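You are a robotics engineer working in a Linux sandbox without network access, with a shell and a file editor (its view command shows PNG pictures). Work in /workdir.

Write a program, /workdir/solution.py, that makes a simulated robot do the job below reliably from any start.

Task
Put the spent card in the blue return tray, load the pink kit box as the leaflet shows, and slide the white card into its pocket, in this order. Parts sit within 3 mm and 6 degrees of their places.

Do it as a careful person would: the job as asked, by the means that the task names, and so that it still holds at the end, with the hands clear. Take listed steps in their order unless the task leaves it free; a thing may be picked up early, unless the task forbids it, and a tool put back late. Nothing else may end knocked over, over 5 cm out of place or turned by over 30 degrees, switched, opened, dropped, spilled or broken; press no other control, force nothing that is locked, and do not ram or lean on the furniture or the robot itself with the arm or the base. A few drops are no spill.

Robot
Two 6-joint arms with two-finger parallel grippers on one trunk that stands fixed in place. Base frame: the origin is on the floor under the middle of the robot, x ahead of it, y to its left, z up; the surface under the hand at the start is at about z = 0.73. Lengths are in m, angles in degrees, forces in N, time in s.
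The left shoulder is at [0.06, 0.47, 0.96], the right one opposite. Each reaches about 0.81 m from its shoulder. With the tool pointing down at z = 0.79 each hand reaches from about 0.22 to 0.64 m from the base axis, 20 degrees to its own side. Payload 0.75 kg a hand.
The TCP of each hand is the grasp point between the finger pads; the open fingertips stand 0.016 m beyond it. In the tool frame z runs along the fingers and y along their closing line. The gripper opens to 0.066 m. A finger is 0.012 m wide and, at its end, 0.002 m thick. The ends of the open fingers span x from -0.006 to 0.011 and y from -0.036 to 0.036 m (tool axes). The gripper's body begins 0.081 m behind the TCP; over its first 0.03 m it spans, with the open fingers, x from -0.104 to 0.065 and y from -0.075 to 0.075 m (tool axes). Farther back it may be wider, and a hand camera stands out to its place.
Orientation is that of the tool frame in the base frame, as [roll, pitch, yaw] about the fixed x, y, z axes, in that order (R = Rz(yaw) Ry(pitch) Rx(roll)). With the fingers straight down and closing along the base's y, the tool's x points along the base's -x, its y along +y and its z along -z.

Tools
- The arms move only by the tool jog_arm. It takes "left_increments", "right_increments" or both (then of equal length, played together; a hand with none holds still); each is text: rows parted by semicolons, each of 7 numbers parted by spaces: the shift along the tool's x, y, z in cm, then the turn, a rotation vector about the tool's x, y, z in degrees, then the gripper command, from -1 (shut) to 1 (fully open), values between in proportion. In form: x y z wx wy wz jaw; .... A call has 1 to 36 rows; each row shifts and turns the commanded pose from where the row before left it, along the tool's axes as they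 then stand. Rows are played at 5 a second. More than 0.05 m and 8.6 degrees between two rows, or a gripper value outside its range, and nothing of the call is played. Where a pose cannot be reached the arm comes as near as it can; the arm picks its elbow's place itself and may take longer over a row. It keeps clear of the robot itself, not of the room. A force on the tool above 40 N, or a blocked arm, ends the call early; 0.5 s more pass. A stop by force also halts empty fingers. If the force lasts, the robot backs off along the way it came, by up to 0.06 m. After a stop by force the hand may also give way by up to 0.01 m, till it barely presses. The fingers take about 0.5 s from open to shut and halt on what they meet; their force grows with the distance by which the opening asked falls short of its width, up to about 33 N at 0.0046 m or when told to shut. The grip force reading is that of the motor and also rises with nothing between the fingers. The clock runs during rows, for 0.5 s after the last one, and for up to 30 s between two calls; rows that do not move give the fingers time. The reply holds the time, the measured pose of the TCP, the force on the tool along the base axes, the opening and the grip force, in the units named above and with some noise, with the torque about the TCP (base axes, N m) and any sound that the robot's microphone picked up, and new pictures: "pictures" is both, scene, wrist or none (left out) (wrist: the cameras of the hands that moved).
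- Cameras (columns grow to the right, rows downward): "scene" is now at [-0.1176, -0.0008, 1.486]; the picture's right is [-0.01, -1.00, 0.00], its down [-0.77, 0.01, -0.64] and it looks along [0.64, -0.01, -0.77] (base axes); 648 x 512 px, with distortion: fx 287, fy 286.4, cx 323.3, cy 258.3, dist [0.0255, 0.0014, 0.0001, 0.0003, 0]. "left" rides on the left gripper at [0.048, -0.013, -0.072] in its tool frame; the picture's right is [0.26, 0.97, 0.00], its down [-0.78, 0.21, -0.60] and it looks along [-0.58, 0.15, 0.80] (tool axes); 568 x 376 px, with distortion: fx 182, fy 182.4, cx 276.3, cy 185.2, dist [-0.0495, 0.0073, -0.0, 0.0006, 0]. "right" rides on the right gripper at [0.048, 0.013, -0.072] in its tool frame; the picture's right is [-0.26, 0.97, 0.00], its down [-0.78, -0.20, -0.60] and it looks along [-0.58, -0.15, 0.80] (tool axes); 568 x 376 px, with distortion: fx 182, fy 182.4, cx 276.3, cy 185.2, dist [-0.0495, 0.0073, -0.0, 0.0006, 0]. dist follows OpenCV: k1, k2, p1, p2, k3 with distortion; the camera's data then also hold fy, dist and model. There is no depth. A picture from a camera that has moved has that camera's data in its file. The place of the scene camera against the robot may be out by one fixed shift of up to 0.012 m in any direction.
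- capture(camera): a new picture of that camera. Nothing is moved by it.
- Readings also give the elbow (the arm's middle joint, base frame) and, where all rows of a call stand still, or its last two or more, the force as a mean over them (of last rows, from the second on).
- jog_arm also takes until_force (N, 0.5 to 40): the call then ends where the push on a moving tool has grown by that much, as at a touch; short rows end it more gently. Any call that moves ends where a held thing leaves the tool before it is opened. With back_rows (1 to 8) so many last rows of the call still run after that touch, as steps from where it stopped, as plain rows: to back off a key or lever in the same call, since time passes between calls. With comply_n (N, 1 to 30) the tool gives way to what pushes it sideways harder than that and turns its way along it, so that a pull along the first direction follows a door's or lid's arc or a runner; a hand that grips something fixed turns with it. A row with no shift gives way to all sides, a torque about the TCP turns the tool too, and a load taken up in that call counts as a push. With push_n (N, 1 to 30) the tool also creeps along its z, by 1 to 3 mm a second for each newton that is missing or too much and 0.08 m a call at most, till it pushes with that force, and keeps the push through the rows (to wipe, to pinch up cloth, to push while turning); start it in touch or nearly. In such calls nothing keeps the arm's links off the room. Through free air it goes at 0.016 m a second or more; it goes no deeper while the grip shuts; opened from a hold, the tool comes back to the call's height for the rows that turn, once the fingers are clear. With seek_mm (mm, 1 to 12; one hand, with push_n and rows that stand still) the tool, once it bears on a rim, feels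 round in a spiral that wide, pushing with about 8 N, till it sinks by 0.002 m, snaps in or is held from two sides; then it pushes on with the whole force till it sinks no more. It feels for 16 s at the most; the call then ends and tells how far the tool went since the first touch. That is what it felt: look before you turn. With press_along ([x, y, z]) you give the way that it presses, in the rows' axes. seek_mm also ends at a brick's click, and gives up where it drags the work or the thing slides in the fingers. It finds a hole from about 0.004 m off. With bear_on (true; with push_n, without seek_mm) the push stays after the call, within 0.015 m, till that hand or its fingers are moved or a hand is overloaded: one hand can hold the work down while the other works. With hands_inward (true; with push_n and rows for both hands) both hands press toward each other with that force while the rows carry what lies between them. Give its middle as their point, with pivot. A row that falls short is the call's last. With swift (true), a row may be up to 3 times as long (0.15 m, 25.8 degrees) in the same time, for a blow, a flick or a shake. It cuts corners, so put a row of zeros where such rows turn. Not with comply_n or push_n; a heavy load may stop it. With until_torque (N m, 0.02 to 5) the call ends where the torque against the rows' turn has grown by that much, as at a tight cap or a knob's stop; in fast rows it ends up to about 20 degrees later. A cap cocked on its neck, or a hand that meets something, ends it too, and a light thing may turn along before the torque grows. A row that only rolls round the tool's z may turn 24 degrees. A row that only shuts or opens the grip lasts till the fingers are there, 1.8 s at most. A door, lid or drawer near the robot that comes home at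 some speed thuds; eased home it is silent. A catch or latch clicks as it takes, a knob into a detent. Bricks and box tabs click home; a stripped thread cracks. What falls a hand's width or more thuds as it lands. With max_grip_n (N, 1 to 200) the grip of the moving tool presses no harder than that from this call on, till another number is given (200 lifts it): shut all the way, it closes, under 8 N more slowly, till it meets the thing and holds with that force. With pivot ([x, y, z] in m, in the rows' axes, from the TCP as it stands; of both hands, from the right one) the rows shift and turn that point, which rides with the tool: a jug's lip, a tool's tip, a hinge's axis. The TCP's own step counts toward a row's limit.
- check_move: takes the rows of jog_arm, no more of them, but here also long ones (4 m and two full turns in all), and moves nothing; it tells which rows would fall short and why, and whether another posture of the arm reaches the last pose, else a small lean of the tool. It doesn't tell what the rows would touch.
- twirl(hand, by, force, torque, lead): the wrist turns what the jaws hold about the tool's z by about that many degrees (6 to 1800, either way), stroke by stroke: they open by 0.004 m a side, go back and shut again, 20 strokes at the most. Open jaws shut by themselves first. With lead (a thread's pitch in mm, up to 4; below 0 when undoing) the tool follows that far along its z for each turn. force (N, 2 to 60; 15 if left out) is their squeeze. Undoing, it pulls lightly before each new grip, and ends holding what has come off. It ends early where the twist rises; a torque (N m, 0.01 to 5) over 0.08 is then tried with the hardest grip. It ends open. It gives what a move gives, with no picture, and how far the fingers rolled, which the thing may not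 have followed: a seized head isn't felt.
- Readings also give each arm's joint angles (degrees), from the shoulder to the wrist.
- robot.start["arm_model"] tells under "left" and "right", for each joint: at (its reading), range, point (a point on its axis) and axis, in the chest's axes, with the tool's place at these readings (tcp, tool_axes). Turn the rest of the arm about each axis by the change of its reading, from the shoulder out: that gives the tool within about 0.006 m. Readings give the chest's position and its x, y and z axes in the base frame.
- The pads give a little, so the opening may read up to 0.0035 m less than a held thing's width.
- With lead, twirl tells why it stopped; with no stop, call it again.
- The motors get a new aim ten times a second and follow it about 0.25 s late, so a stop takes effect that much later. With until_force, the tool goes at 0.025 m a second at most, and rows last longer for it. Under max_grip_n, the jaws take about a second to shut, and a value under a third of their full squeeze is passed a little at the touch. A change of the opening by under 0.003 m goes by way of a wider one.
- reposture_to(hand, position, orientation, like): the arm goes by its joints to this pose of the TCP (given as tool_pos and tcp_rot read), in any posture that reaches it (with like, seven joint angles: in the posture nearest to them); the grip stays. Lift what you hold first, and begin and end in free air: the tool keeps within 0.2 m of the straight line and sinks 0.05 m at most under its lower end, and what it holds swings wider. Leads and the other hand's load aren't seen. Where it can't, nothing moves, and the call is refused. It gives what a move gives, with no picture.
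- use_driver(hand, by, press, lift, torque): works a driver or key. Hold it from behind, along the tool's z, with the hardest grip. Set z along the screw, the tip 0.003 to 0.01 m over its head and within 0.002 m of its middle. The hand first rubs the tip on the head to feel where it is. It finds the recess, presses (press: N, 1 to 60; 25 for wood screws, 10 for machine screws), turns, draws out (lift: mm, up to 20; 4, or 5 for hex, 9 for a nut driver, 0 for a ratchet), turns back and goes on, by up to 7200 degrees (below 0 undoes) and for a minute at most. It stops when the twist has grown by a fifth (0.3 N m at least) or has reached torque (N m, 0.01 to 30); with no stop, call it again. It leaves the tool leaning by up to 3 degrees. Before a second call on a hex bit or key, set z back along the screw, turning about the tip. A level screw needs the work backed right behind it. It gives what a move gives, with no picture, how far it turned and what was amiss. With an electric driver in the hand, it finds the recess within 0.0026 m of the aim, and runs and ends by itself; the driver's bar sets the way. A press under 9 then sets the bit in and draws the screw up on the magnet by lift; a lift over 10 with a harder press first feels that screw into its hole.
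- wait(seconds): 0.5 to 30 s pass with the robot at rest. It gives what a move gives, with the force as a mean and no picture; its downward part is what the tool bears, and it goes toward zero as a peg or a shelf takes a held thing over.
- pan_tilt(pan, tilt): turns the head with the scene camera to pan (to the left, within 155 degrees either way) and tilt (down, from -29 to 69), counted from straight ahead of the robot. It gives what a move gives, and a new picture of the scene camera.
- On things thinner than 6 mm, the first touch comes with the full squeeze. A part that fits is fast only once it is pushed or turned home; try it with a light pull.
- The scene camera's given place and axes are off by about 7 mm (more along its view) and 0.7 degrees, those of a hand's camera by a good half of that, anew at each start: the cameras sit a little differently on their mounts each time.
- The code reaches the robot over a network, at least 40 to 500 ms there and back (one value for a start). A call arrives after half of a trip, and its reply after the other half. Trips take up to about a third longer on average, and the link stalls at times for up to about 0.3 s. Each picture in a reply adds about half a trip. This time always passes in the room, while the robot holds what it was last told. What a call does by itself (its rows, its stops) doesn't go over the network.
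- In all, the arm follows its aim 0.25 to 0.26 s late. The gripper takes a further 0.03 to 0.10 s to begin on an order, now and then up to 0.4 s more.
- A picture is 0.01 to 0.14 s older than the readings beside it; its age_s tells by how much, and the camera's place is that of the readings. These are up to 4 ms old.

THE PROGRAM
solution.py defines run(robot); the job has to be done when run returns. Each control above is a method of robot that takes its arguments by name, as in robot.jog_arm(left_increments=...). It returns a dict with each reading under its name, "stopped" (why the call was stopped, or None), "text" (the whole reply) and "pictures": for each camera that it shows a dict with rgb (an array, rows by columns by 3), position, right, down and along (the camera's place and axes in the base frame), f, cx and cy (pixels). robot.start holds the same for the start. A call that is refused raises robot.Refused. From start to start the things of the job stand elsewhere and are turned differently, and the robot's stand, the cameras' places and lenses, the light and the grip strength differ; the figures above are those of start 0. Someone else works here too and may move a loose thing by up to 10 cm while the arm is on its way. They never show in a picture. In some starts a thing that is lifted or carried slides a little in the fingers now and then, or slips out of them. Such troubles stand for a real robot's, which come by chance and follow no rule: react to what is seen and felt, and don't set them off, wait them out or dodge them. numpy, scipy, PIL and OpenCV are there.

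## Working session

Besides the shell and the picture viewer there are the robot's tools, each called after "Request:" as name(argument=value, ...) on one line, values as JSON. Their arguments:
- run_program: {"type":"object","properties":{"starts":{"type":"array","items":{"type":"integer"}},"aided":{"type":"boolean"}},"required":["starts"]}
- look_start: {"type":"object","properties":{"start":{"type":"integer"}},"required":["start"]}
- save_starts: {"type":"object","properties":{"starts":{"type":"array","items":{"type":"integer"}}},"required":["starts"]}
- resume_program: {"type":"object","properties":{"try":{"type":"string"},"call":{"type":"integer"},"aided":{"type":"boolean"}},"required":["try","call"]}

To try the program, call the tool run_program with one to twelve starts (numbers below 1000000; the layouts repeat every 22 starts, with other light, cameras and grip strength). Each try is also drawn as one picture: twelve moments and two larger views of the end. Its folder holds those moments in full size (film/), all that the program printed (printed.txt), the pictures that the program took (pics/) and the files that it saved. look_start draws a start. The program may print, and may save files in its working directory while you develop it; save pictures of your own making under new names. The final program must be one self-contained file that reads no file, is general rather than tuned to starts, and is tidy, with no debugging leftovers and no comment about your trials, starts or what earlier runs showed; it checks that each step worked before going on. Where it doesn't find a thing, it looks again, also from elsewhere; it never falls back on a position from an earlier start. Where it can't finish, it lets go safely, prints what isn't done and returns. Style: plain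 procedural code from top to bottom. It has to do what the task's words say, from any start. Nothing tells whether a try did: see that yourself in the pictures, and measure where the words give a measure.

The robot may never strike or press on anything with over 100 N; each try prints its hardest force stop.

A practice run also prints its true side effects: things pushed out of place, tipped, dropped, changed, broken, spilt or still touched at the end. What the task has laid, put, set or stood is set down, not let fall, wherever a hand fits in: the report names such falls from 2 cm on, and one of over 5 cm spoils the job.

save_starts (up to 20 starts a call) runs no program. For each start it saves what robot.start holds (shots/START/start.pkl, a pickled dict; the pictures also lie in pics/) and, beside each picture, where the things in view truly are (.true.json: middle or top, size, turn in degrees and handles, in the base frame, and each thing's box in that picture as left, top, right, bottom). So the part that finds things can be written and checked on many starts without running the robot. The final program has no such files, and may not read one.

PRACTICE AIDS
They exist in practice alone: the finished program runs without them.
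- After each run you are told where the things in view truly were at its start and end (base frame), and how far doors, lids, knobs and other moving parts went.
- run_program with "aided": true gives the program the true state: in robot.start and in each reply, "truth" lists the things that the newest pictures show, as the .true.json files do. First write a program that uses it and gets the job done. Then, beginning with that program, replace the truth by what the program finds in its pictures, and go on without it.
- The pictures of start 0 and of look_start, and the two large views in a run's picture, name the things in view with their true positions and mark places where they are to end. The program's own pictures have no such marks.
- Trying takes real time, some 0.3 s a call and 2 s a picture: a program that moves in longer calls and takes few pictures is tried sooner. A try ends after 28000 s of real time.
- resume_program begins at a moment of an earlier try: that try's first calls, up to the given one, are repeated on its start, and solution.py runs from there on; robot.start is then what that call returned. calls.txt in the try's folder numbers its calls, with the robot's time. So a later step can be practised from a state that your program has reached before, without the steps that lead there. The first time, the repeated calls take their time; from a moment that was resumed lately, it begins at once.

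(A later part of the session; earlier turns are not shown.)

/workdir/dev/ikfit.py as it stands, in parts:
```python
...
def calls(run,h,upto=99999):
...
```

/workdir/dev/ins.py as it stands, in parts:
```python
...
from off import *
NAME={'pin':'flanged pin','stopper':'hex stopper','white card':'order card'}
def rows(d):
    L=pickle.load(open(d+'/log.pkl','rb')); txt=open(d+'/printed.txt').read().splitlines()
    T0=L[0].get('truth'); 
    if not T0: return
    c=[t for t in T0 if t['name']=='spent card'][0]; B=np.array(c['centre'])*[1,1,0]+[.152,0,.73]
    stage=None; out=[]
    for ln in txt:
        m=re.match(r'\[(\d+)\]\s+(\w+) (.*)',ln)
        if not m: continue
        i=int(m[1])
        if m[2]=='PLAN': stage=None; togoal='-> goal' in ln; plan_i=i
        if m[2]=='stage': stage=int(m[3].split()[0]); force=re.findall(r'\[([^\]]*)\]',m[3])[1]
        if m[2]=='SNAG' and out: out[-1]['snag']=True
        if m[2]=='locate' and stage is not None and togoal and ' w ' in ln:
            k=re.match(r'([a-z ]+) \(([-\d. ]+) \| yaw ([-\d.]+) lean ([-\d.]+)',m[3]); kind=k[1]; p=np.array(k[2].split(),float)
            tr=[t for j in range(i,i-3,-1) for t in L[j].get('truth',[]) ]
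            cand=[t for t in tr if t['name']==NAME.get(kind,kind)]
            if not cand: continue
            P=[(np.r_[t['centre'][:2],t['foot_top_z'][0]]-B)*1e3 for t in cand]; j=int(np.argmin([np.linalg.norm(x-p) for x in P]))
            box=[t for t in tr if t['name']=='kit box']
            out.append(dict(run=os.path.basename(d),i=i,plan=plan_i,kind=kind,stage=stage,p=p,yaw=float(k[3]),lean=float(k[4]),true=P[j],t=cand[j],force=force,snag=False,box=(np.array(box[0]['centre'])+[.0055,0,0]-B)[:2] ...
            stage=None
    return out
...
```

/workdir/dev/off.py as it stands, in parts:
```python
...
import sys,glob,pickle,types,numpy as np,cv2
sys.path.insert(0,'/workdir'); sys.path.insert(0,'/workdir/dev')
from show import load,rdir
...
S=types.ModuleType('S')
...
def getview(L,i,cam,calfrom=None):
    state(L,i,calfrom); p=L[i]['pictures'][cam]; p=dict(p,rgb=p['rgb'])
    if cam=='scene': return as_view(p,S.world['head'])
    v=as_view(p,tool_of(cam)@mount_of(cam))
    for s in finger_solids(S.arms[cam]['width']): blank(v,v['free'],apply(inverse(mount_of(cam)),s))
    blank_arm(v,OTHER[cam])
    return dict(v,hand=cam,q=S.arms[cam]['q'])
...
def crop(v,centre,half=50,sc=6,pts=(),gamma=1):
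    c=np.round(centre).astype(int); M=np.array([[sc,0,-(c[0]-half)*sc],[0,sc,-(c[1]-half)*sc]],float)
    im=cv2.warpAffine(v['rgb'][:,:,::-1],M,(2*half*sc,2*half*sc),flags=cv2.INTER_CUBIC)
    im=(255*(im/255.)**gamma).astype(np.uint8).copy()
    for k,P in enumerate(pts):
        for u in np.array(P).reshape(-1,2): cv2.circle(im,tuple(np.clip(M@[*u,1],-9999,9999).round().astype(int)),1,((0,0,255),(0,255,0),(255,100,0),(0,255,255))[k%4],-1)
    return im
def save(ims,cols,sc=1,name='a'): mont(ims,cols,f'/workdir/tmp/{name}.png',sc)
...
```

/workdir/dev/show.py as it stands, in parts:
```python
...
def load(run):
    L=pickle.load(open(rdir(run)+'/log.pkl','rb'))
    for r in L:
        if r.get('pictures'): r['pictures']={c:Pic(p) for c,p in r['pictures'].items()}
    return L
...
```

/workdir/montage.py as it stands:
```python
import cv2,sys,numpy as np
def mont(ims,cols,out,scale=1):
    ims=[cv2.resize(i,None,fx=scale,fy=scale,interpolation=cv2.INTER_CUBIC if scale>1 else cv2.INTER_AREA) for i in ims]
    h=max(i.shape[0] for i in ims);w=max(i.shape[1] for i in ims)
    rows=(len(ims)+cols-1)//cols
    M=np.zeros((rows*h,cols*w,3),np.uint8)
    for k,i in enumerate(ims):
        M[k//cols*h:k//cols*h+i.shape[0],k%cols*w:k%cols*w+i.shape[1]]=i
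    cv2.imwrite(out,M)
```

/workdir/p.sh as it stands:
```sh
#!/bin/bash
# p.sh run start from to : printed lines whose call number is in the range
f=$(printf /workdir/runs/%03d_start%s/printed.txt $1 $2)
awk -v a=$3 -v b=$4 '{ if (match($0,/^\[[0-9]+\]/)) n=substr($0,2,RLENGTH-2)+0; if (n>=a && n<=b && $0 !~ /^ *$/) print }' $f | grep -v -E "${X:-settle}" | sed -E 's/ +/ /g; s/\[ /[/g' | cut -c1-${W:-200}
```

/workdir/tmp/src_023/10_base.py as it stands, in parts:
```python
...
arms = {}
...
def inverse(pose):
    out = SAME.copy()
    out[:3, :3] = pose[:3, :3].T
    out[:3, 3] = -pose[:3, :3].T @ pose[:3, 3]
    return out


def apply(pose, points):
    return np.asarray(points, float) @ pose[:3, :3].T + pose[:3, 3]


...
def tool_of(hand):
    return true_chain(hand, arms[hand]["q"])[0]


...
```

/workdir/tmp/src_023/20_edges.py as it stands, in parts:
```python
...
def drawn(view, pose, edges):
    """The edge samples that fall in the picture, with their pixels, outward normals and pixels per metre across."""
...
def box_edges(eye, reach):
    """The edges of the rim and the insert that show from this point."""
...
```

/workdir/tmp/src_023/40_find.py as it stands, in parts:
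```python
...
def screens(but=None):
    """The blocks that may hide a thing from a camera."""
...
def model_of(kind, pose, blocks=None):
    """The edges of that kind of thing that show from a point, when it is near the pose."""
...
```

View /workdir/tmp/a.png

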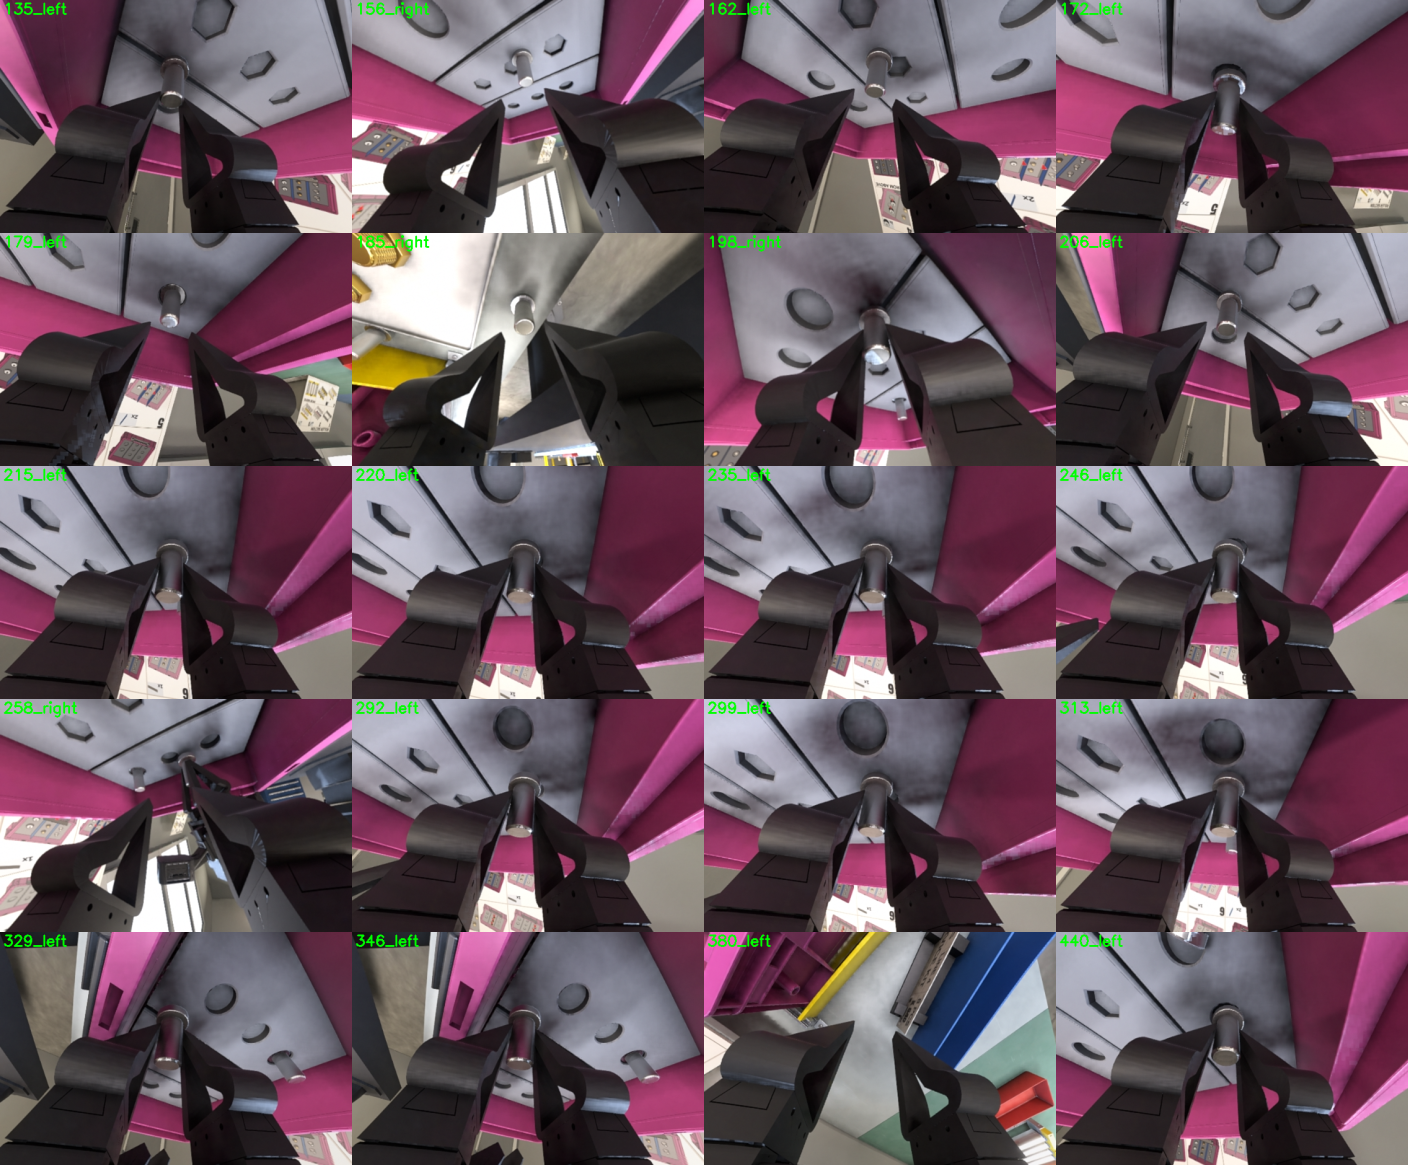

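```bash
cd /workdir && X="settle|steer|part\?" W=190 ./p.sh 25 116 85 185 | sed 's/ lag .*//' | head -70; cat src/40_find.py
```

```text
[85] yellow 0.9372702
[85] truth [([110, -408, 4], -106.0, 90)]
[85] PLAN pin (-77.6 -329.4 1.1 | yaw -0.0 lean 0.0) -4.8 right take [-0. 0. 27.] (-76.3 -332.9 35.8 | yaw -70.0 lean 134.0) -> goal (70.0 110.0 94.0 | yaw 0.0 lean 0.0)
[87] locate pin (-80.9 -324.0 7.8 | yaw -0.0 lean 0.0) moved [-3.34 5.4 6.73 -0.01 0.01 -0. ] 164 0.63 0.60 ('nobox', 0) 
[89] locate pin (-80.8 -324.7 7.9 | yaw -0.0 lean 0.0) moved [0.09 -0.64 0.08 -0.01 0.03 -0. ] 328 0.62 0.58 ('nobox', 0) 
[93] locate pin (-78.8 -326.7 30.1 | yaw -0.3 lean 2.0) moved [0.74 -2.09 1.06 -1.77 0.23 -0.31] 143 0.53 0.65 ('nobox', 0) w 18.8
[93] PLAN pin (-78.8 -326.7 30.1 | yaw -0.3 lean 2.0) -0.3 right carry [-0.92 1.44 26.48] (68.2 108.6 128.1 | yaw -128.8 lean 132.4) -> goal (70.0 110.0 94.0 | yaw 0.0 lean 0.0)
[96] locate pin (63.7 104.1 132.1 | yaw -59.9 lean 0.4) moved [0.69 -3.13 2.06 0.58 -0.13 0.08] 130 0.44 0.61 ('nobox', 59) w 18.8
[97] stage 0 [-0.36 0.39 1.98] [-2.7, -3.1, 0.3] el 39
[98] locate pin (73.6 114.4 112.1 | yaw -59.8 lean 3.8) moved [-1.49 5.31 -2.68 1.92 0.27 0.21] 144 0.62 0.55 ('nobox', 58) w 18.8
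[101] stage 1 [3.36 2.43 13.25] [-0.7, -0.3, 10.5] el 39
[102] locate pin (71.9 110.6 106.6 | yaw -60.2 lean 2.5) moved [0.8 -2.17 0.47 -0.76 -0.13 -0.05] 144 0.62 0.60 ('nobox', 58) w 18.8
[102] SNAG [1.86 0.65 13.6 ]
[107] locate pin (67.9 106.7 128.2 | yaw -60.3 lean 1.8) moved [0.78 -4.17 3.71 -0.77 -0.06 -0.15] 175 0.47 0.48 (215, 0.92) w 18.8
[108] stage 0 [0.97 0.35 -0.89] [-13.3, -12.1, -1.1] el 37
[110] locate pin (73.8 112.7 108.2 | yaw -59.9 lean 3.3) moved [-0.62 3.5 -3.6 1.12 -0.3 0.34] 199 0.61 0.54 (187, 0.89) w 18.8
[114] stage 1 [-0.58 2.39 2.99] [1.1, 2.1, 4.0] el 37
[116] locate pin (69.1 111.8 94.9 | yaw -60.3 lean 1.4) moved [0.37 -0.59 -1.09 -2.11 -1.01 0.1 ] 67 0.49 0.35 (162, 0.88) w 18.8
[116] locate pin (86.2 130.7 118.9 | yaw -59.7 lean 9.7) moved [-7.47 24.42 22.16 7.65 1.65 0.49] 232 0.24 0.04 (162, 0.88) w 18.8
Setback: the pin does not show in the right hand.
[116] SETBACK 227.8
[116] truth [([69, 109, 94], -53.0, 2), ([-227, -345, 0], 101.0, 0), ([-214, -173, 0], -144.0, 0)]
[118] locate pin (68.9 111.4 94.7 | yaw -60.3 lean 2.1) moved [0.55 -1.13 -1.25 -3.02 -1.41 0.12] 54 0.47 0.37 ('nobox', 51) w 18.8
[118] locate pin (81.2 126.1 117.2 | yaw -60.2 lean 9.5) moved [-5.99 17.62 20.64 7.22 2.59 0.03] 85 0.31 0.14 ('nobox', 51) w 18.8
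Setback: the pin does not show in the right hand.
[118] PLAN pin (69.5 112.5 96.0 | yaw -60.4 lean 2.0) -2.0 right carry [-0.91 3.11 26.54] (69.9 109.6 128.3 | yaw -130.4 lean 134.3) -> goal (70.0 110.0 94.0 | yaw 0.0 lean 0.0)
[120] locate pin (63.8 105.5 134.2 | yaw -60.0 lean 3.3) moved [0.74 -3.03 2.67 -3.16 -0.46 -0.24] 128 0.45 0.60 ('nobox', 56) w 18.8
[122] stage 0 [-0.36 -0.32 -2.46] [5.3, 5.7, 3.7] el 34
[123] locate pin (72.7 112.8 107.3 | yaw -60.2 lean 1.5) moved [-1.24 4.32 -2.72 3.28 1.06 0.12] 143 0.62 0.56 ('nobox', 60) w 18.8
[126] stage 1 [-0.41 2.33 2.4 ] [-6.3, -4.0, 2.5] el 34
[127] locate pin (69.0 111.3 94.6 | yaw -60.0 lean 0.4) moved [0.61 -0.97 -0.79 -0.52 -0.8 0.22] 64 0.45 0.36 ('nobox', 53) w 18.8
[127] locate pin (79.3 123.7 95.4 | yaw -60.0 lean 0.5) moved [-5.04 14.12 -0.12 -0.51 -0.82 0.2 ] 67 0.70 0.53 ('nobox', 53) w 18.8
[130] seat pin 1 [('(0.8 0.1 0.0 | yaw -0.0 lean 0.6)', '0.67'), ('(1.0 -0.1 0.0 | yaw -0.0 lean 0.8)', '0.67'), ('(1.2 -0.6 0.1 | yaw -0.0 lean 1.2)', '0.66')]
[130] truth [([69, 107, 94], -54.0, 0), ([-227, -345, 0], 101.0, 0), ([-214, -173, 0], -144.0, 0)]
[130] PLAN pin (-228.3 -343.7 0.9 | yaw -0.0 lean 0.0) -4.4 right take [0. 0. 27.] (-227.8 -345.3 36.3 | yaw -70.0 lean 148.0) -> goal (0.0 110.0 94.0 | yaw 0.0 lean 0.0)
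[134] locate pin (-231.0 -342.3 3.1 | yaw 0.0 lean 0.0) moved [-2.69 1.45 2.18 0.01 0.02 0. ] 171 0.71 0.63 ('nobox', 0) 
[136] locate pin (-231.1 -342.0 2.8 | yaw 0.0 lean 0.1) moved [-0.05 0.25 -0.26 0.01 0.05 0. ] 344 0.71 0.63 ('nobox', 0) 
[140] locate pin (-232.5 -340.3 24.7 | yaw 0.2 lean 0.8) moved [-0.94 1.61 0.01 0.32 0.87 -0.31] 135 0.68 0.61 ('nobox', 0) w 18.9
[140] PLAN pin (-232.5 -340.3 24.7 | yaw 0.2 lean 0.8) -0.1 right carry [0.3 -0.81 26.35] (-1.6 108.1 128.7 | yaw -129.4 lean 148.6) -> goal (0.0 110.0 94.0 | yaw 0.0 lean 0.0)
[143] locate pin (-4.5 103.2 132.1 | yaw -60.1 lean 0.7) moved [0.81 -0.35 0.18 0.71 -0.2 0.16] 133 0.73 0.61 (110, 0.73) w 18.9
[145] stage 0 [-1.06 0.11 -0.92] [-1.9, -2.0, 0.0] el 39
[146] locate pin (-1.9 109.8 111.9 | yaw -60.1 lean 1.6) moved [-0.32 -0.94 0.27 0.04 0.73 -0.28] 132 0.66 0.63 (80, 0.75) w 18.9
[149] stage 1 [1.04 0.28 0.95] [-4.9, -5.0, 2.9] el 39
[150] locate pin (1.2 110.5 94.0 | yaw -59.9 lean 1.1) moved [0.11 0.75 -0.43 -1.71 -1.35 0.26] 58 0.73 0.56 (69, 0.73) w 18.9
[153] seat pin 1 [('(0.2 0.5 0.3 | yaw 0.0 lean 0.7)', '0.75'), ('(-0.0 0.4 -0.7 | yaw 0.0 lean 3.2)', '0.76'), ('(-0.3 1.2 -1.1 | yaw -0.0 lean 2.9)', '0.76')]
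[153] truth [([69, 107, 94], -54.0, 0), ([-1, 109, 94], 40.0, 0), ([-214, -173, 0], -144.0, 0)]
[153] PLAN pin (-215.8 -172.4 2.2 | yaw 0.0 lean 0.0) -9.4 right take [0. 0. 34.] (-216.3 -172.4 44.7 | yaw 180.0 lean 156.0) -> goal (-70.0 110.0 94.0 | yaw 0.0 lean 0.0)
[156] locate pin (-217.8 -173.1 2.4 | yaw -0.0 lean 0.0) moved [-2.04 -0.63 0.2 -0.02 -0.02 -0. ] 167 0.61 0.58 ('nobox', 0) 
[158] locate pin (-217.9 -173.2 2.3 | yaw 0.0 lean 0.0) moved [-0.12 -0.1 -0.14 -0.05 -0.03 0. ] 335 0.62 0.58 ('nobox', 0) 
[163] locate pin (-218.6 -173.1 23.9 | yaw -0.1 lean 1.5) moved [1.03 -0.27 -0.21 -0.28 1.06 0.11] 128 0.63 0.62 ('nobox', 0) w 19.1
[163] PLAN pin (-218.6 -173.1 23.9 | yaw -0.1 lean 1.5) -0.1 right carry [-1.93 0.1 34. ] (-70.5 107.5 136.5 | yaw -100.2 lean 155.2) -> goal (-70.0 110.0 94.0 | yaw 0.0 lean 0.0)
Setback: the right arm finds no clear way.
[163] SETBACK 304.3
[163] truth [([69, 107, 94], -54.0, 0), ([-1, 109, 94], 40.0, 0), ([-216, -172, 22], -144.0, 1)]
[165] locate pin (-217.8 -172.6 24.4 | yaw -0.2 lean 1.5) moved [0.04 -0.01 -0.03 -0.01 -0. 0.01] 128 0.63 0.61 ('nobox', 0) w 19.1
[165] PLAN pin (-217.8 -172.6 24.4 | yaw -0.2 lean 1.5) -0.1 right carry [-1.96 0.11 34.03] (-70.5 107.5 136.5 | yaw -100.2 lean 155.2) -> goal (-70.0 110.0 94.0 | yaw 0.0 lean 0.0)
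[169] locate pin (-67.4 108.3 134.0 | yaw 79.2 lean 1.6) moved [-0.21 0.17 0.85 0.48 -1.71 -0.21] 125 0.67 0.67 (103, 0.87) w 19.1
[170] stage 0 [0.33 -0.69 -0.08] [1.4, -0.4, 0.8] el 41
[171] locate pin (-70.2 108.3 113.2 | yaw 79.6 lean 1.4) moved [-0.98 0.21 0.46 0.23 -0.08 -0.09] 124 0.69 0.65 (77, 0.89) w 19.1
[174] stage 1 [1.32 3.06 11.78] [-8.0, -10.5, 12.1] el 41
[175] locate pin (-69.4 111.0 105.4 | yaw 80.1 lean 1.1) moved [-1.77 0.09 0.39 0.19 2.49 -0.09] 126 0.71 0.68 (67, 0.88) w 19.1
[175] SNAG [0.6 1. 12.4]
[180] locate pin (-69.9 110.1 126.1 | yaw 79.5 lean 2.3) moved [-0.45 0.09 0.75 1.28 0.19 -0.49] 212 0.58 0.63 (96, 0.91) w 19.2
[182] stage 0 [-1.57 -0.19 -1.46] [-10.6, -11.2, -1.8] el 38
[184] locate pin (-71.5 110.1 110.5 | yaw 80.2 lean 4.3) moved [0.43 -0. -0.94 0.18 1.3 -0.11] 211 0.71 0.61 (73, 0.92) w 19.2
# ---------------------------------------------------------------- finding things

# The circles that show on each part: radius and height, a little inside the chamfered corners.
CIRCLES = {"pin": [(0.0148, 0.0003), (0.015, 0.0063), (0.0144, 0.007), (0.01, 0.0488), (0.009, 0.05)],
           "stopper": [(0.0135, 0.0002), (0.0135, 0.0118), (0.0112, 0.0335)],
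           "bump stop": [(0.0198, 0.0003), (0.0195, 0.0297), (0.0037, 0.0457)]}
FLATS = np.array([(np.cos(a * DEG), np.sin(a * DEG)) for a in (30, 90, 150)])


def within_part(kind, points):
    inside = False
    for k, (radius, low, high) in enumerate(PIECES[kind]):
        flat = points[..., :2]
        out = np.abs(flat @ FLATS.T).max(-1) if (kind, k) == ("stopper", 0) else np.linalg.norm(flat, axis=-1)
        inside = inside | ((out < radius - 0.0005) & (points[..., 2] > low + 0.0005) & (points[..., 2] < high - 0.0005))
    return inside


def part_edges(kind, eye):
    edges = [ring(radius, z, ANY, 12 if radius < 0.005 else 36, kind == "stopper" and z < 0.02) for radius, z in CIRCLES[kind]]
    for k, (radius, low, high) in enumerate(PIECES[kind]):
        if (kind, k) == ("stopper", 0):
            radius, angles = radius / np.cos(30 * DEG), np.arange(6) * 60 * DEG
        elif np.hypot(eye[0], eye[1]) > 1.5 * radius:
            angles = np.arctan2(eye[1], eye[0]) + np.array([1, -1]) * np.arccos(radius / np.hypot(eye[0], eye[1]))
        else:
            continue
        slant = np.hypot(eye[0], eye[1]) / np.linalg.norm(eye)
        for c, s in zip(np.cos(angles), np.sin(angles)):
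            edges.append(segment((radius * c, radius * s, low + 0.001), (radius * c, radius * s, high - 0.001),
                                 (c, s, 0), ANY, int((high - low) * slant / 0.0025) + 1))
    edges = np.vstack(edges)
    rays = edges[:, :3] + np.geomspace(0.0015, 0.045, 12)[:, None, None] * unit(eye - edges[:, :3])
    edges = edges[~within_part(kind, rays).any(0)]
    # Rounded corners make a part look a little smaller than it is.
    edges[:, :3] += 0.015 * ((0, 0, SIZES[kind][2] / 2) - edges[:, :3])
    return edges


def block_edges(size, eye, kind):
    """The outline of a block as seen from a point."""
    half, middle, edges = np.array(size) / 2, np.array([0, 0, size[2] / 2]), []
    for along, first, second in ((0, 1, 2), (1, 2, 0), (2, 0, 1)):
        for s, t in itertools.product((1, -1), (1, -1)):
            facing = [sign * (eye - middle)[axis] > half[axis] for sign, axis in ((s, first), (t, second))]
            if facing[0] != facing[1] and half[along] > 0.005:
                out = np.eye(3)[first] * s + np.eye(3)[second] * t
                end = np.eye(3)[along] * (half[along] - 0.004)
                edges.append(segment(middle + out * half - end, middle + out * half + end, out, kind, int(18 + 120 * half[along])))
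    return np.vstack(edges)


def stand_edges(eye):
    """The outline of the stand's base and of the tops of its two slotted bars."""
    edges, bars = [block_edges((0.17, 0.15, 0.008), eye, ANY)], (0.07, -0.07)
    for x, s in itertools.product(bars, (1, -1)):
        edges += [segment((x + s * 0.01, -0.072, 0.03), (x + s * 0.01, 0.072, 0.03), (s, 0, 1), ANY, 24),
                  segment((x - 0.009, s * 0.0745, 0.03), (x + 0.009, s * 0.0745, 0.03), (0, s, 1), ANY, 6)]
    edges = np.vstack(edges)
    return edges[~hidden(edges[:, :3], eye, stacked([block((x - 0.009, -0.073, 0), (x + 0.009, 0.073, 0.029)) for x in bars]))]


def hidden(points, eye, blocks):
    """Which points lie behind one of the blocks."""
    frames, halves = blocks
    start = frames[:, :3, :3] @ points.T + frames[:, :3, 3:]
    way = (frames[:, :3, :3] @ eye + frames[:, :3, 3])[:, :, None] - start + 1e-9
    a, b = (-halves[:, :, None] - start) / way, (halves[:, :, None] - start) / way
    return (np.maximum(np.minimum(a, b).max(1), 0) < np.minimum(np.maximum(a, b).min(1), 1)).any(0)


def screens(but=None):
    """The blocks that may hide a thing from a camera."""
    blocks = [block((-0.14, -0.19, 0), (0.14, 0.19, FOAM - 0.002)), block((-0.158, -0.112, 0.137), (-0.155, 0.112, 0.152))]
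    blocks += [block((-0.158, y - 0.014, 0.137), (-0.155, y + 0.014, 0.178)) for y in (0.098, -0.098)] + box_walls()
    for thing in things:
        if thing is not but:
            blocks += blocks_of(thing, pose_of(thing))
    return stacked(blocks)


def model_of(kind, pose, blocks=None):
    """The edges of that kind of thing that show from a point, when it is near the pose."""
    def model(eye, reach=None):
        if kind in NESTS:
            edges = part_edges(kind, eye)
        elif kind == "stand":
            edges = stand_edges(eye)
        else:
            edges = block_edges(SIZES[kind], eye, BLUE if kind == "tray" else ANY)
        return edges if blocks is None else edges[~hidden(apply(pose, edges[:, :3]), apply(pose, eye), blocks)]
    return model


def edge_field(view, blur):
    """For each pixel, how clear an edge is there and which way it runs, as a vector of twice its angle."""
    if ("field", blur) not in view:
        image = cv2.GaussianBlur(view["image"], (0, 0), 0.7)
        light = cv2.GaussianBlur(image.mean(2), (0, 0), 2)[..., None] + 15
        across, down = (cv2.Sobel(image, -1, dx, 1 - dx, scale=1 / 8) / light for dx in (1, 0))
        xx, yy, xy = (across * across).mean(2), (down * down).mean(2), (across * down).mean(2)
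        field = np.dstack([xx - yy, 2 * xy]) * (cv2.erode(view["free"], np.ones((3, 3))) / (xx + yy + 0.022 ** 2))[..., None]
        view["field", blur] = cv2.GaussianBlur(field, (0, 0), blur) if blur else field
    return view["field", blur]


def agreement(view, pose, model, moves, blur=0):
    """For each small move of the model, the sum of how well its edges lie on the picture's; and their number."""
    edges, _, normal, _ = drawn(view, pose, model(apply(inverse(pose), view["pose"][:3, 3])))
    if not len(edges):
        return np.zeros(len(moves)), 0
    swing = np.cross(moves[:, None, 3:], np.eye(3))
    relative = inverse(view["pose"]) @ pose
    turns = ((np.eye(3) + swing + swing @ swing / 2) @ relative[:3, :3].T).astype(np.float32)
    points = edges[:, :3].astype(np.float32) @ turns + apply(relative, moves[:, None, :3]).astype(np.float32)
    field = look_up(edge_field(view, blur), project(view, points))
    doubled = np.column_stack([normal[:, 0] ** 2 - normal[:, 1] ** 2, 2 * normal[:, 0] * normal[:, 1]])
    return (field * doubled).sum((1, 2)), len(edges)


def match(views, kind, guess, spread, blocks=None, draws=900):
    """Search around the guess for the pose that suits the pictures best, and refine it."""
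    model, tries, shape = model_of(kind, guess, blocks), np.zeros((1, spread.shape[1])), (draws, spread.shape[1])
    for width, share, blur in ((0.8, 1, 2.0), (1.5, 0.3, 2.0), (0.3, 0.7, 1.0), (0.1, 1, 0)):
        steps = np.clip(DICE.standard_t(4, shape), -4, 4) * (DICE.random(shape) < share) * width
        tries = np.vstack([tries, tries[DICE.integers(len(tries), size=draws)] + steps])
        sums = [agreement(view, guess, model, tries @ spread.T, blur) for view in views]
        merit = sum(s for s, _ in sums) / max(sum(n for _, n in sums), 1) - 0.02 * np.log1p(np.square(tries) / 5).sum(1)
        tries = tries[np.argsort(-merit)[:12]]
    found = fit(views, model, guess, spread, (3, 2, 2), guess @ twist(spread @ tries[0]))
    sums = [agreement(view, found["pose"], model_of(kind, found["pose"], blocks), np.zeros((1, 6))) for view in views]
    seen = sum(n for _, n in sums)
    return dict(found, seen=seen, clear=float(sum(s[0] for s, _ in sums)) / max(seen, 25))


def match_any_spin(views, kind, guess, spread, blocks=None, draws=900):
    """The same for a thing that may have spun about its axis, which shows on a stopper alone."""
    if kind != "stopper":
        return match(views, kind, guess, spread, blocks, draws)
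    fits = []
    for spin in (0, 20, -20):
        turned = np.kron(np.eye(2), turn("z", -spin)[:3, :3]) @ spread
        found = match(views, kind, guess @ turn("z", spin), np.column_stack([turned, np.eye(6)[5] * 6 * DEG]), blocks, draws)
        fits.append((found["clear"] + 0.03 * (spin == 0), found))
    return max(fits, key=lambda f: f[0])[1]
```

```bash
cd /workdir && sed -n '/^def drawn/,/^def find_box/p' src/20_edges.py | head -150; sed -n '/^def look(/,/^def [a-z_]*(/p' src/20_edges.py; cat dev/show.py | head -20
```

```text
def drawn(view, pose, edges):
    """The edge samples that fall in the picture, with their pixels, outward normals and pixels per metre across."""
    relative = inverse(view["pose"]) @ pose
    points = apply(relative, edges[:, :3])
    uv = project(view, points)
    along = project(view, apply(relative, edges[:, :3] + 1e-4 * edges[:, 3:6])) - uv
    out = project(view, apply(relative, edges[:, :3] + 1e-4 * edges[:, 6:9])) - uv
    normal = unit(along[:, ::-1] * [1, -1])
    scale = (normal * out).sum(1) * 1e4
    normal *= np.sign(scale)[:, None]
    seen = (points[:, 2] > 0.02) & (np.hypot(points[:, 0], points[:, 1]) < 2.3 * points[:, 2])
    if seen.any():
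        seen &= look_up(view["free"], np.stack([uv - 2 * normal, uv + 2 * normal], 1)).min(1) > 0.99
    return edges[seen], uv[seen], normal[seen], np.abs(scale[seen])


def find_edges(view, pose, edges, reach):
    """Search across each visible edge sample. Gives those found, where, their normals, and how many were visible."""
    edges, uv, normal, scale = drawn(view, pose, edges)
    if not len(edges):
        return edges, uv, normal, 0
    steps = np.arange(-np.ceil(reach) - 8, np.ceil(reach) + 8.1, 0.5)
    lines = uv[:, None] + steps[:, None] * normal[:, None]
    colours = sum(look_up(view["image"], lines + k * normal[:, None, ::-1] * [1, -1]) for k in (-1, 0, 1)) / 3
    free = look_up(view["free"], lines) > 0.99
    strength = np.zeros(free.shape)
    for kind in np.unique(edges[:, 9]):
        rows = edges[:, 9] == kind
        strength[rows] = edge_strength(kind, colours[rows], scale[rows] * 0.005)
    strength = np.maximum(strength, 0) * (free & np.roll(free, 3, 1) & np.roll(free, -3, 1))
    before, after = np.roll(strength, 1, 1), np.roll(strength, -1, 1)
    peaks = (strength > 1) & (strength >= before) & (strength >= after) & (np.abs(steps) <= reach)
    merit = peaks * np.sqrt(strength) * (1 - 0.5 * (steps / reach) ** 2)
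    best, row = merit.argmax(1), np.arange(len(edges))
    a, b, c = before[row, best], strength[row, best], after[row, best]
    offset = steps[best] + 0.25 * (a - c) / np.minimum(a - 2 * b + c, -1e-6)
    found = merit[row, best] > 0
    return edges[found], (uv + offset[:, None] * normal)[found], normal[found], len(edges)


def fit(views, model, guess, spread, reaches, start=None):
    """Fit a model's edges to pictures, from a guess with this spread (columns of shifts and turns in its own axes).

    model(eye, reach) gives the edges seen from a point of its own frame.
    Gives the pose, what the pictures tell of it (an information matrix), and the number and share of edges that fit.
    """
    pose, prior = guess if start is None else start, np.linalg.inv(spread @ spread.T)
    for reach in reaches:
        matches = [find_edges(v, pose, model(apply(inverse(pose), v["pose"][:3, 3]), reach), reach) for v in views]
        width = max(reach * 0.45, 1.0)
        for _ in range(3):
            misses, slopes = [], []
            for view, (edges, uv, normal, _) in zip(views, matches):
                relative = inverse(view["pose"]) @ pose
                points = apply(relative, edges[:, :3])
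                nudged = project(view, points + 1e-5 * np.vstack([np.zeros(3), relative[:3, :3].T])[:, None])
                across = ((nudged - uv) * normal).sum(2)
                slope = (across[1:] - across[0]).T * 1e5
                misses.append(across[0])
                slopes.append(np.hstack([slope, np.cross(edges[:, :3], slope)]))
            miss, slope = np.concatenate(misses), np.vstack(slopes)
            weight = 1 / (1 + (miss / width) ** 2) ** 2 / width ** 2
            info = slope.T @ (slope * weight[:, None])
            pull = slope.T @ (weight * miss) + prior @ untwist(inverse(guess) @ pose)
            pose = pose @ twist(-np.linalg.solve(info + prior, pull))
    good = int((np.abs(miss) < 0.9).sum())
    return dict(pose=pose, info=info, good=good, share=good / max(sum(m[3] for m in matches), 1))


def spread_of(mm, degrees, frame=np.eye(4)):
    """A spread along and about the axes of a frame, which is given in the model's own frame."""
    axes = frame[:3, :3]
    carried = np.block([[axes, np.cross(frame[:3, 3], axes.T).T], [np.zeros((3, 3)), axes]])
    return carried * np.r_[np.broadcast_to(mm, 3) * 1e-3, np.broadcast_to(degrees, 3) * DEG]


def box_edges(eye, reach):
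    """The edges of the rim and the insert that show from this point."""
    edges = []
    for s in (1, -1):
        if s * eye[0] < OUTER[0] - 0.005 and eye[2] > RIM:
            edges.append(segment((s * OUTER[0], -0.18, RIM), (s * OUTER[0], 0.18, RIM), (s, 0, 1), PINK))
        if s * eye[1] < OUTER[1] - 0.005 and eye[2] > RIM:
            edges.append(segment((-0.13, s * OUTER[1], RIM), (0.13, s * OUTER[1], RIM), (0, s, 1), PINK))
        if (s * eye[0] - RIM_INNER[0]) * np.sign(eye[2] - RIM) > 0.005:
            edges.append(segment((s * RIM_INNER[0], -0.17, RIM), (s * RIM_INNER[0], 0.17, RIM), (-s, 0, 1), PINK))
        if s * eye[0] < INNER[0] - 0.02:
            edges.append(segment((s * INNER[0], -0.165, FOAM), (s * INNER[0], 0.165, FOAM), (-s, 0, 0), PINK))
        if s * eye[1] < INNER[1] - 0.005:
            edges.append(segment((-0.125, s * INNER[1], FOAM), (0.125, s * INNER[1], FOAM), (0, -s, 0), PINK))
    edges += [segment((-0.125, y, FOAM), (0.125, y, FOAM), (0, 1, 0), SLOT) for y in SLOTS]
    if reach < 5:
        for kind, places in NESTS.items():
            rim = ring(NEST_RADIUS[kind], FOAM, NEST, 24, kind == "stopper")
            edges += [rim + np.r_[place, np.zeros(8)] for place in places]
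    edges = np.vstack(edges)
    rays = eye - edges[:, :3]
    at_rim = edges[:, :3] + rays * np.clip((RIM - edges[:, 2]) / np.maximum(rays[:, 2], 1e-6), 0, 1)[:, None]
    return edges[(edges[:, 2] > FOAM + 0.01) | (np.abs(at_rim[:, :2]) < np.array(RIM_INNER) - 0.003).all(1)]


def finger_solids(width):
    """Both fingers as convex solids in the tool's frame."""
    blade = [(8, 0, 15), (-1.5, 0, 15), (8, 2.2, 15), (-1.5, 2.2, 15), (18.2, 4, -35), (18.2, 23.2, -35),
             (-22.7, 5.3, -45), (-22.7, 23.2, -45)]
    heel = [(x, y, z) for y in (5, 23.5) for x, z in ((18.2, -35), (26, -43), (29, -50), (28, -56), (22, -62),
                                                     (20, -75), (-20, -75), (-27, -57), (-22.7, -45))]
    return [(np.array(solid) * 1e-3 + [0, width / 2, 0]) * [1, s, 1] for s in (1, -1) for solid in (blade, heel)]


def finger_edges(eye, reach):
    """The outline of the open fingers, in the tool's frame."""
    edges = []
    for s in (1, -1):
        a, b, c, o, p = (np.array([(8, -0.2, 15.1), (-1.4, -0.4, 15.3), (-22.7, 5.3, -45), (8, 2.2, 15),
                                   (18.2, 23.2, -35)]) * 1e-3 + [0, OPEN / 2, 0]) * [1, s, 1]
        edges += [segment(b, c, (-1, -s, 0), DARK, 30)[2:], segment(a, b, (0, -s, 1), DARK, 8)[1:-1],
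                  segment(o, p, (1, s, 0), DARK, 30)[1:27 if s * eye[1] < 0 else 18]]
    return np.vstack(edges)


# ---------------------------------------------------------------- looking and calibrating

CAL_SPREAD = np.r_[0.015, 0.015, 0.004, np.array([2, 1, 1, 3, 3, 4] + [0.5] * 12) * DEG, [0.004] * 3, [0.35 * DEG] * 3]


def as_view(picture, pose):
    image = picture["rgb"].astype(np.float32)
    free = np.zeros(image.shape[:2], np.float32)
    free[2:-2, 2:-2] = 1
    return dict(picture, image=image, free=free, pose=pose)


def calibrate(hand, play=0.07):
    """Find the arm's joint errors, its place and its camera's mount from its sights of box and fingers.

    play is how many degrees a joint may be off in any one sight. Gives the covariance of the result.
    """
    arm = arms[hand]
    for _ in range(4):
        normal = np.linalg.inv(arm["doubt"])
        pull = normal @ (arm["prior"] - arm["cal"])
        for sight in arm["sights"]:
            slope, info = np.zeros((6, 27)), sight["info"]
            if sight["q"] is None:
                camera = mount_of(hand)
                slope[:, 21:] = np.eye(6)
            else:
                tool, frames = true_chain(hand, sight["q"])
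                camera, joints = tool @ mount_of(hand), joint_twists(frames, np.zeros(3))
def look(camera):
    if camera == "scene":
        return head_view()
    view = hand_view(camera)
    sight_box(camera, view)
    return view


def find_box():
import sys,pickle,cv2,glob,numpy as np
sys.path.insert(0,'/workdir')
from montage import mont
def rdir(run):
    a=str(run).split('.')
    return sorted(glob.glob(f'/workdir/runs/{int(a[0]):03d}_*'+(f'start{a[1]}' if len(a)>1 else '')))[0]
class Pic(dict):
    def __getitem__(s,k):
        v=dict.__getitem__(s,k)
        return cv2.imdecode(v,1) if k=='rgb' and v.ndim<3 else v
def load(run):
    L=pickle.load(open(rdir(run)+'/log.pkl','rb'))
    for r in L:
        if r.get('pictures'): r['pictures']={c:Pic(p) for c,p in r['pictures'].items()}
    return L
if __name__=='__main__':
    L=load(sys.argv[1]); cols=int(sys.argv[2]); sc=float(sys.argv[3]); ims=[]
    for a in sys.argv[4:]:
        i=int(a.rstrip('lrs')); c={'l':'left','r':'right','s':'scene'}.get(a[-1]) or list(L[i]['pictures'])[0]
        im=L[i]['pictures'][c]['rgb'][:,:,::-1].copy()
```

```bash
cd /workdir && cat > dev/ov.py <<'EOF'
"""overlay the in-hand estimate (red) and the truth (green): ov.py RUN.START calls..."""
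import sys; sys.path.insert(0,'/workdir/dev')
from off import *
NAME={'pin':'flanged pin','stopper':'hex stopper','white card':'order card'}
L=load(sys.argv[1]); T0=L[0]['truth']; c=[t for t in T0 if t['name']=='spent card'][0]; B=np.array(c['centre'])*[1,1,0]+[.152,0,.73]
ims=[]
for a in sys.argv[2:]:
    i=int(a); cam=list(L[i]['pictures'])[0]; j=next(k for k in range(i+1,len(L)) if L[k]['call']!='capture')
    v=getview(L,i,cam,j); t=[t for t in L[j]['things'] if t['at']=='hand'][0]; P=tool_of(t['hand'])@t['pose']
    e=model_of(t['kind'],P,screens(S.arms[t['hand']]['held']))(apply(inverse(P),v['pose'][:3,3])); uv=drawn(v,P,e)[1]
    be=drawn(v,np.eye(4),box_edges(v['pose'][:3,3],2))[1]
    im=crop(v,uv.mean(0),int(os.environ.get('H',55)) if 'os' in globals() else 55,4,[uv,be],.6); cv2.putText(im,a,(5,22),0,.8,(0,255,255),2); ims.append(im)
save(ims,4)
EOF
export OPENBLAS_NUM_THREADS=1; python3 dev/ov.py 25.116 96 98 106 107 109 110 115 127 143 146 169 171
```

```text
Traceback (most recent call last):
  File "/workdir/dev/ov.py", line 9, in <module>
    v=getview(L,i,cam,j); t=[t for t in L[j]['things'] if t['at']=='hand'][0]; P=tool_of(t['hand'])@t['pose']
                            ~~~~~~~~~~~~~~~~~~~~~~~~~~~~~~~~~~~~~~~~~~~~~~^^^
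IndexError: list index out of range
```

View /workdir/tmp/a.png

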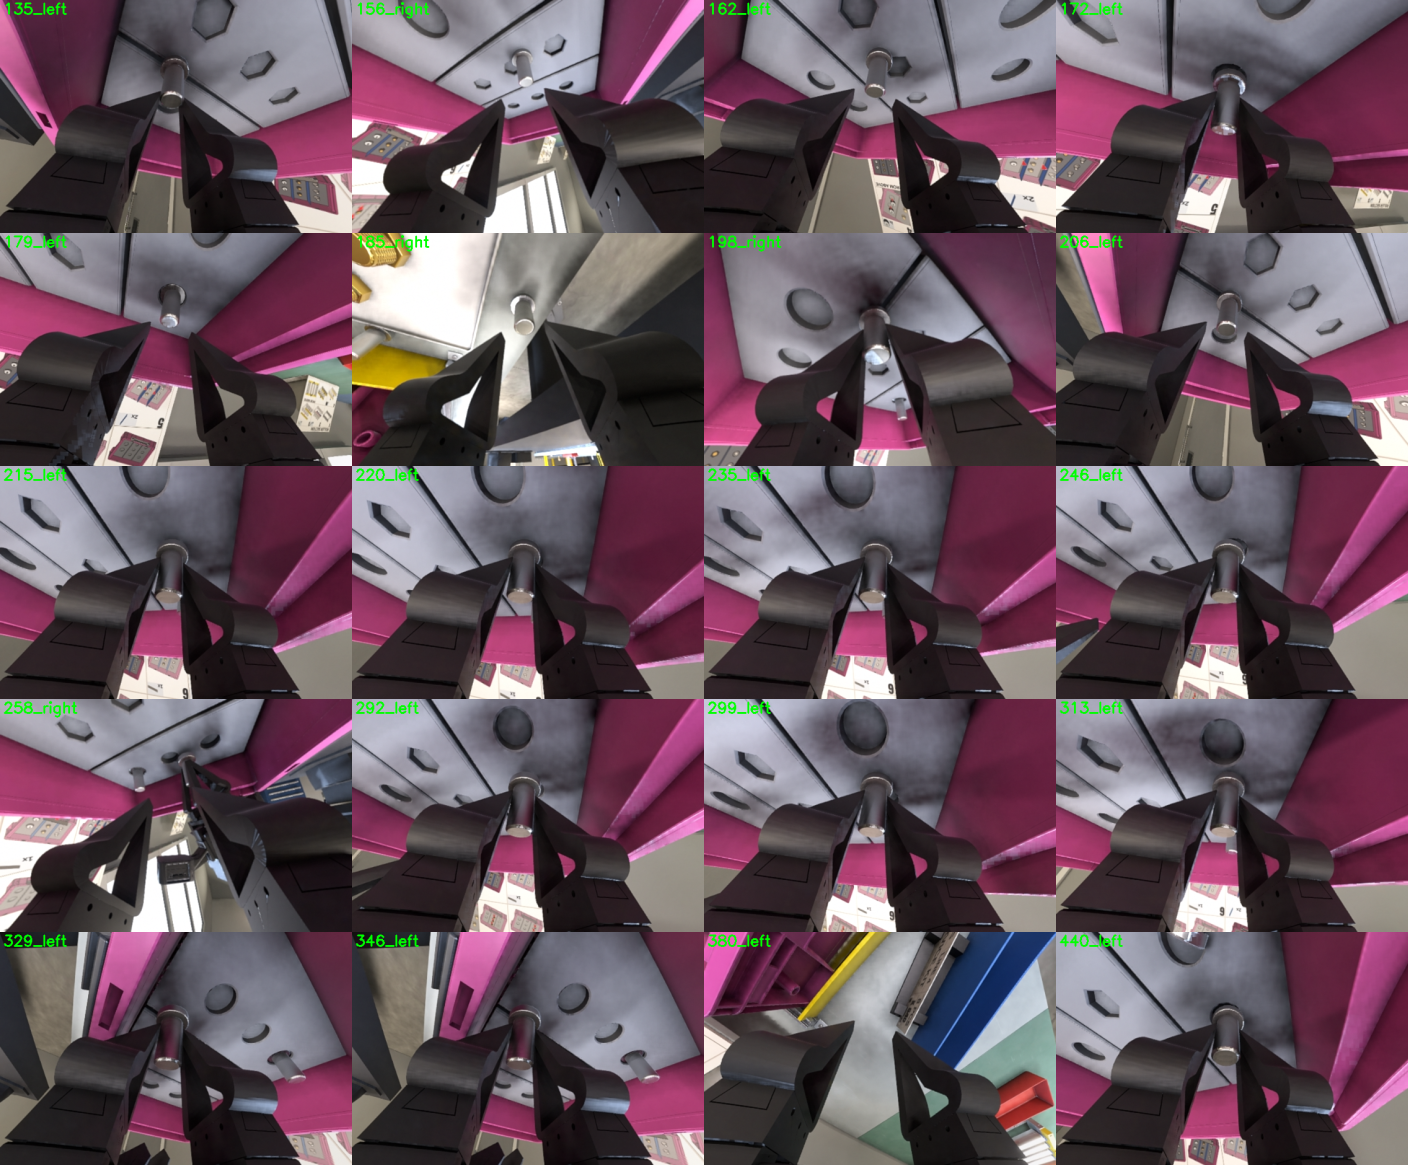

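```bash
cd /workdir && export OPENBLAS_NUM_THREADS=1; python3 dev/ov.py 25.116 96 98 106 107 109 110 115 123 143 146 169 171
```

```text
(no output)
```

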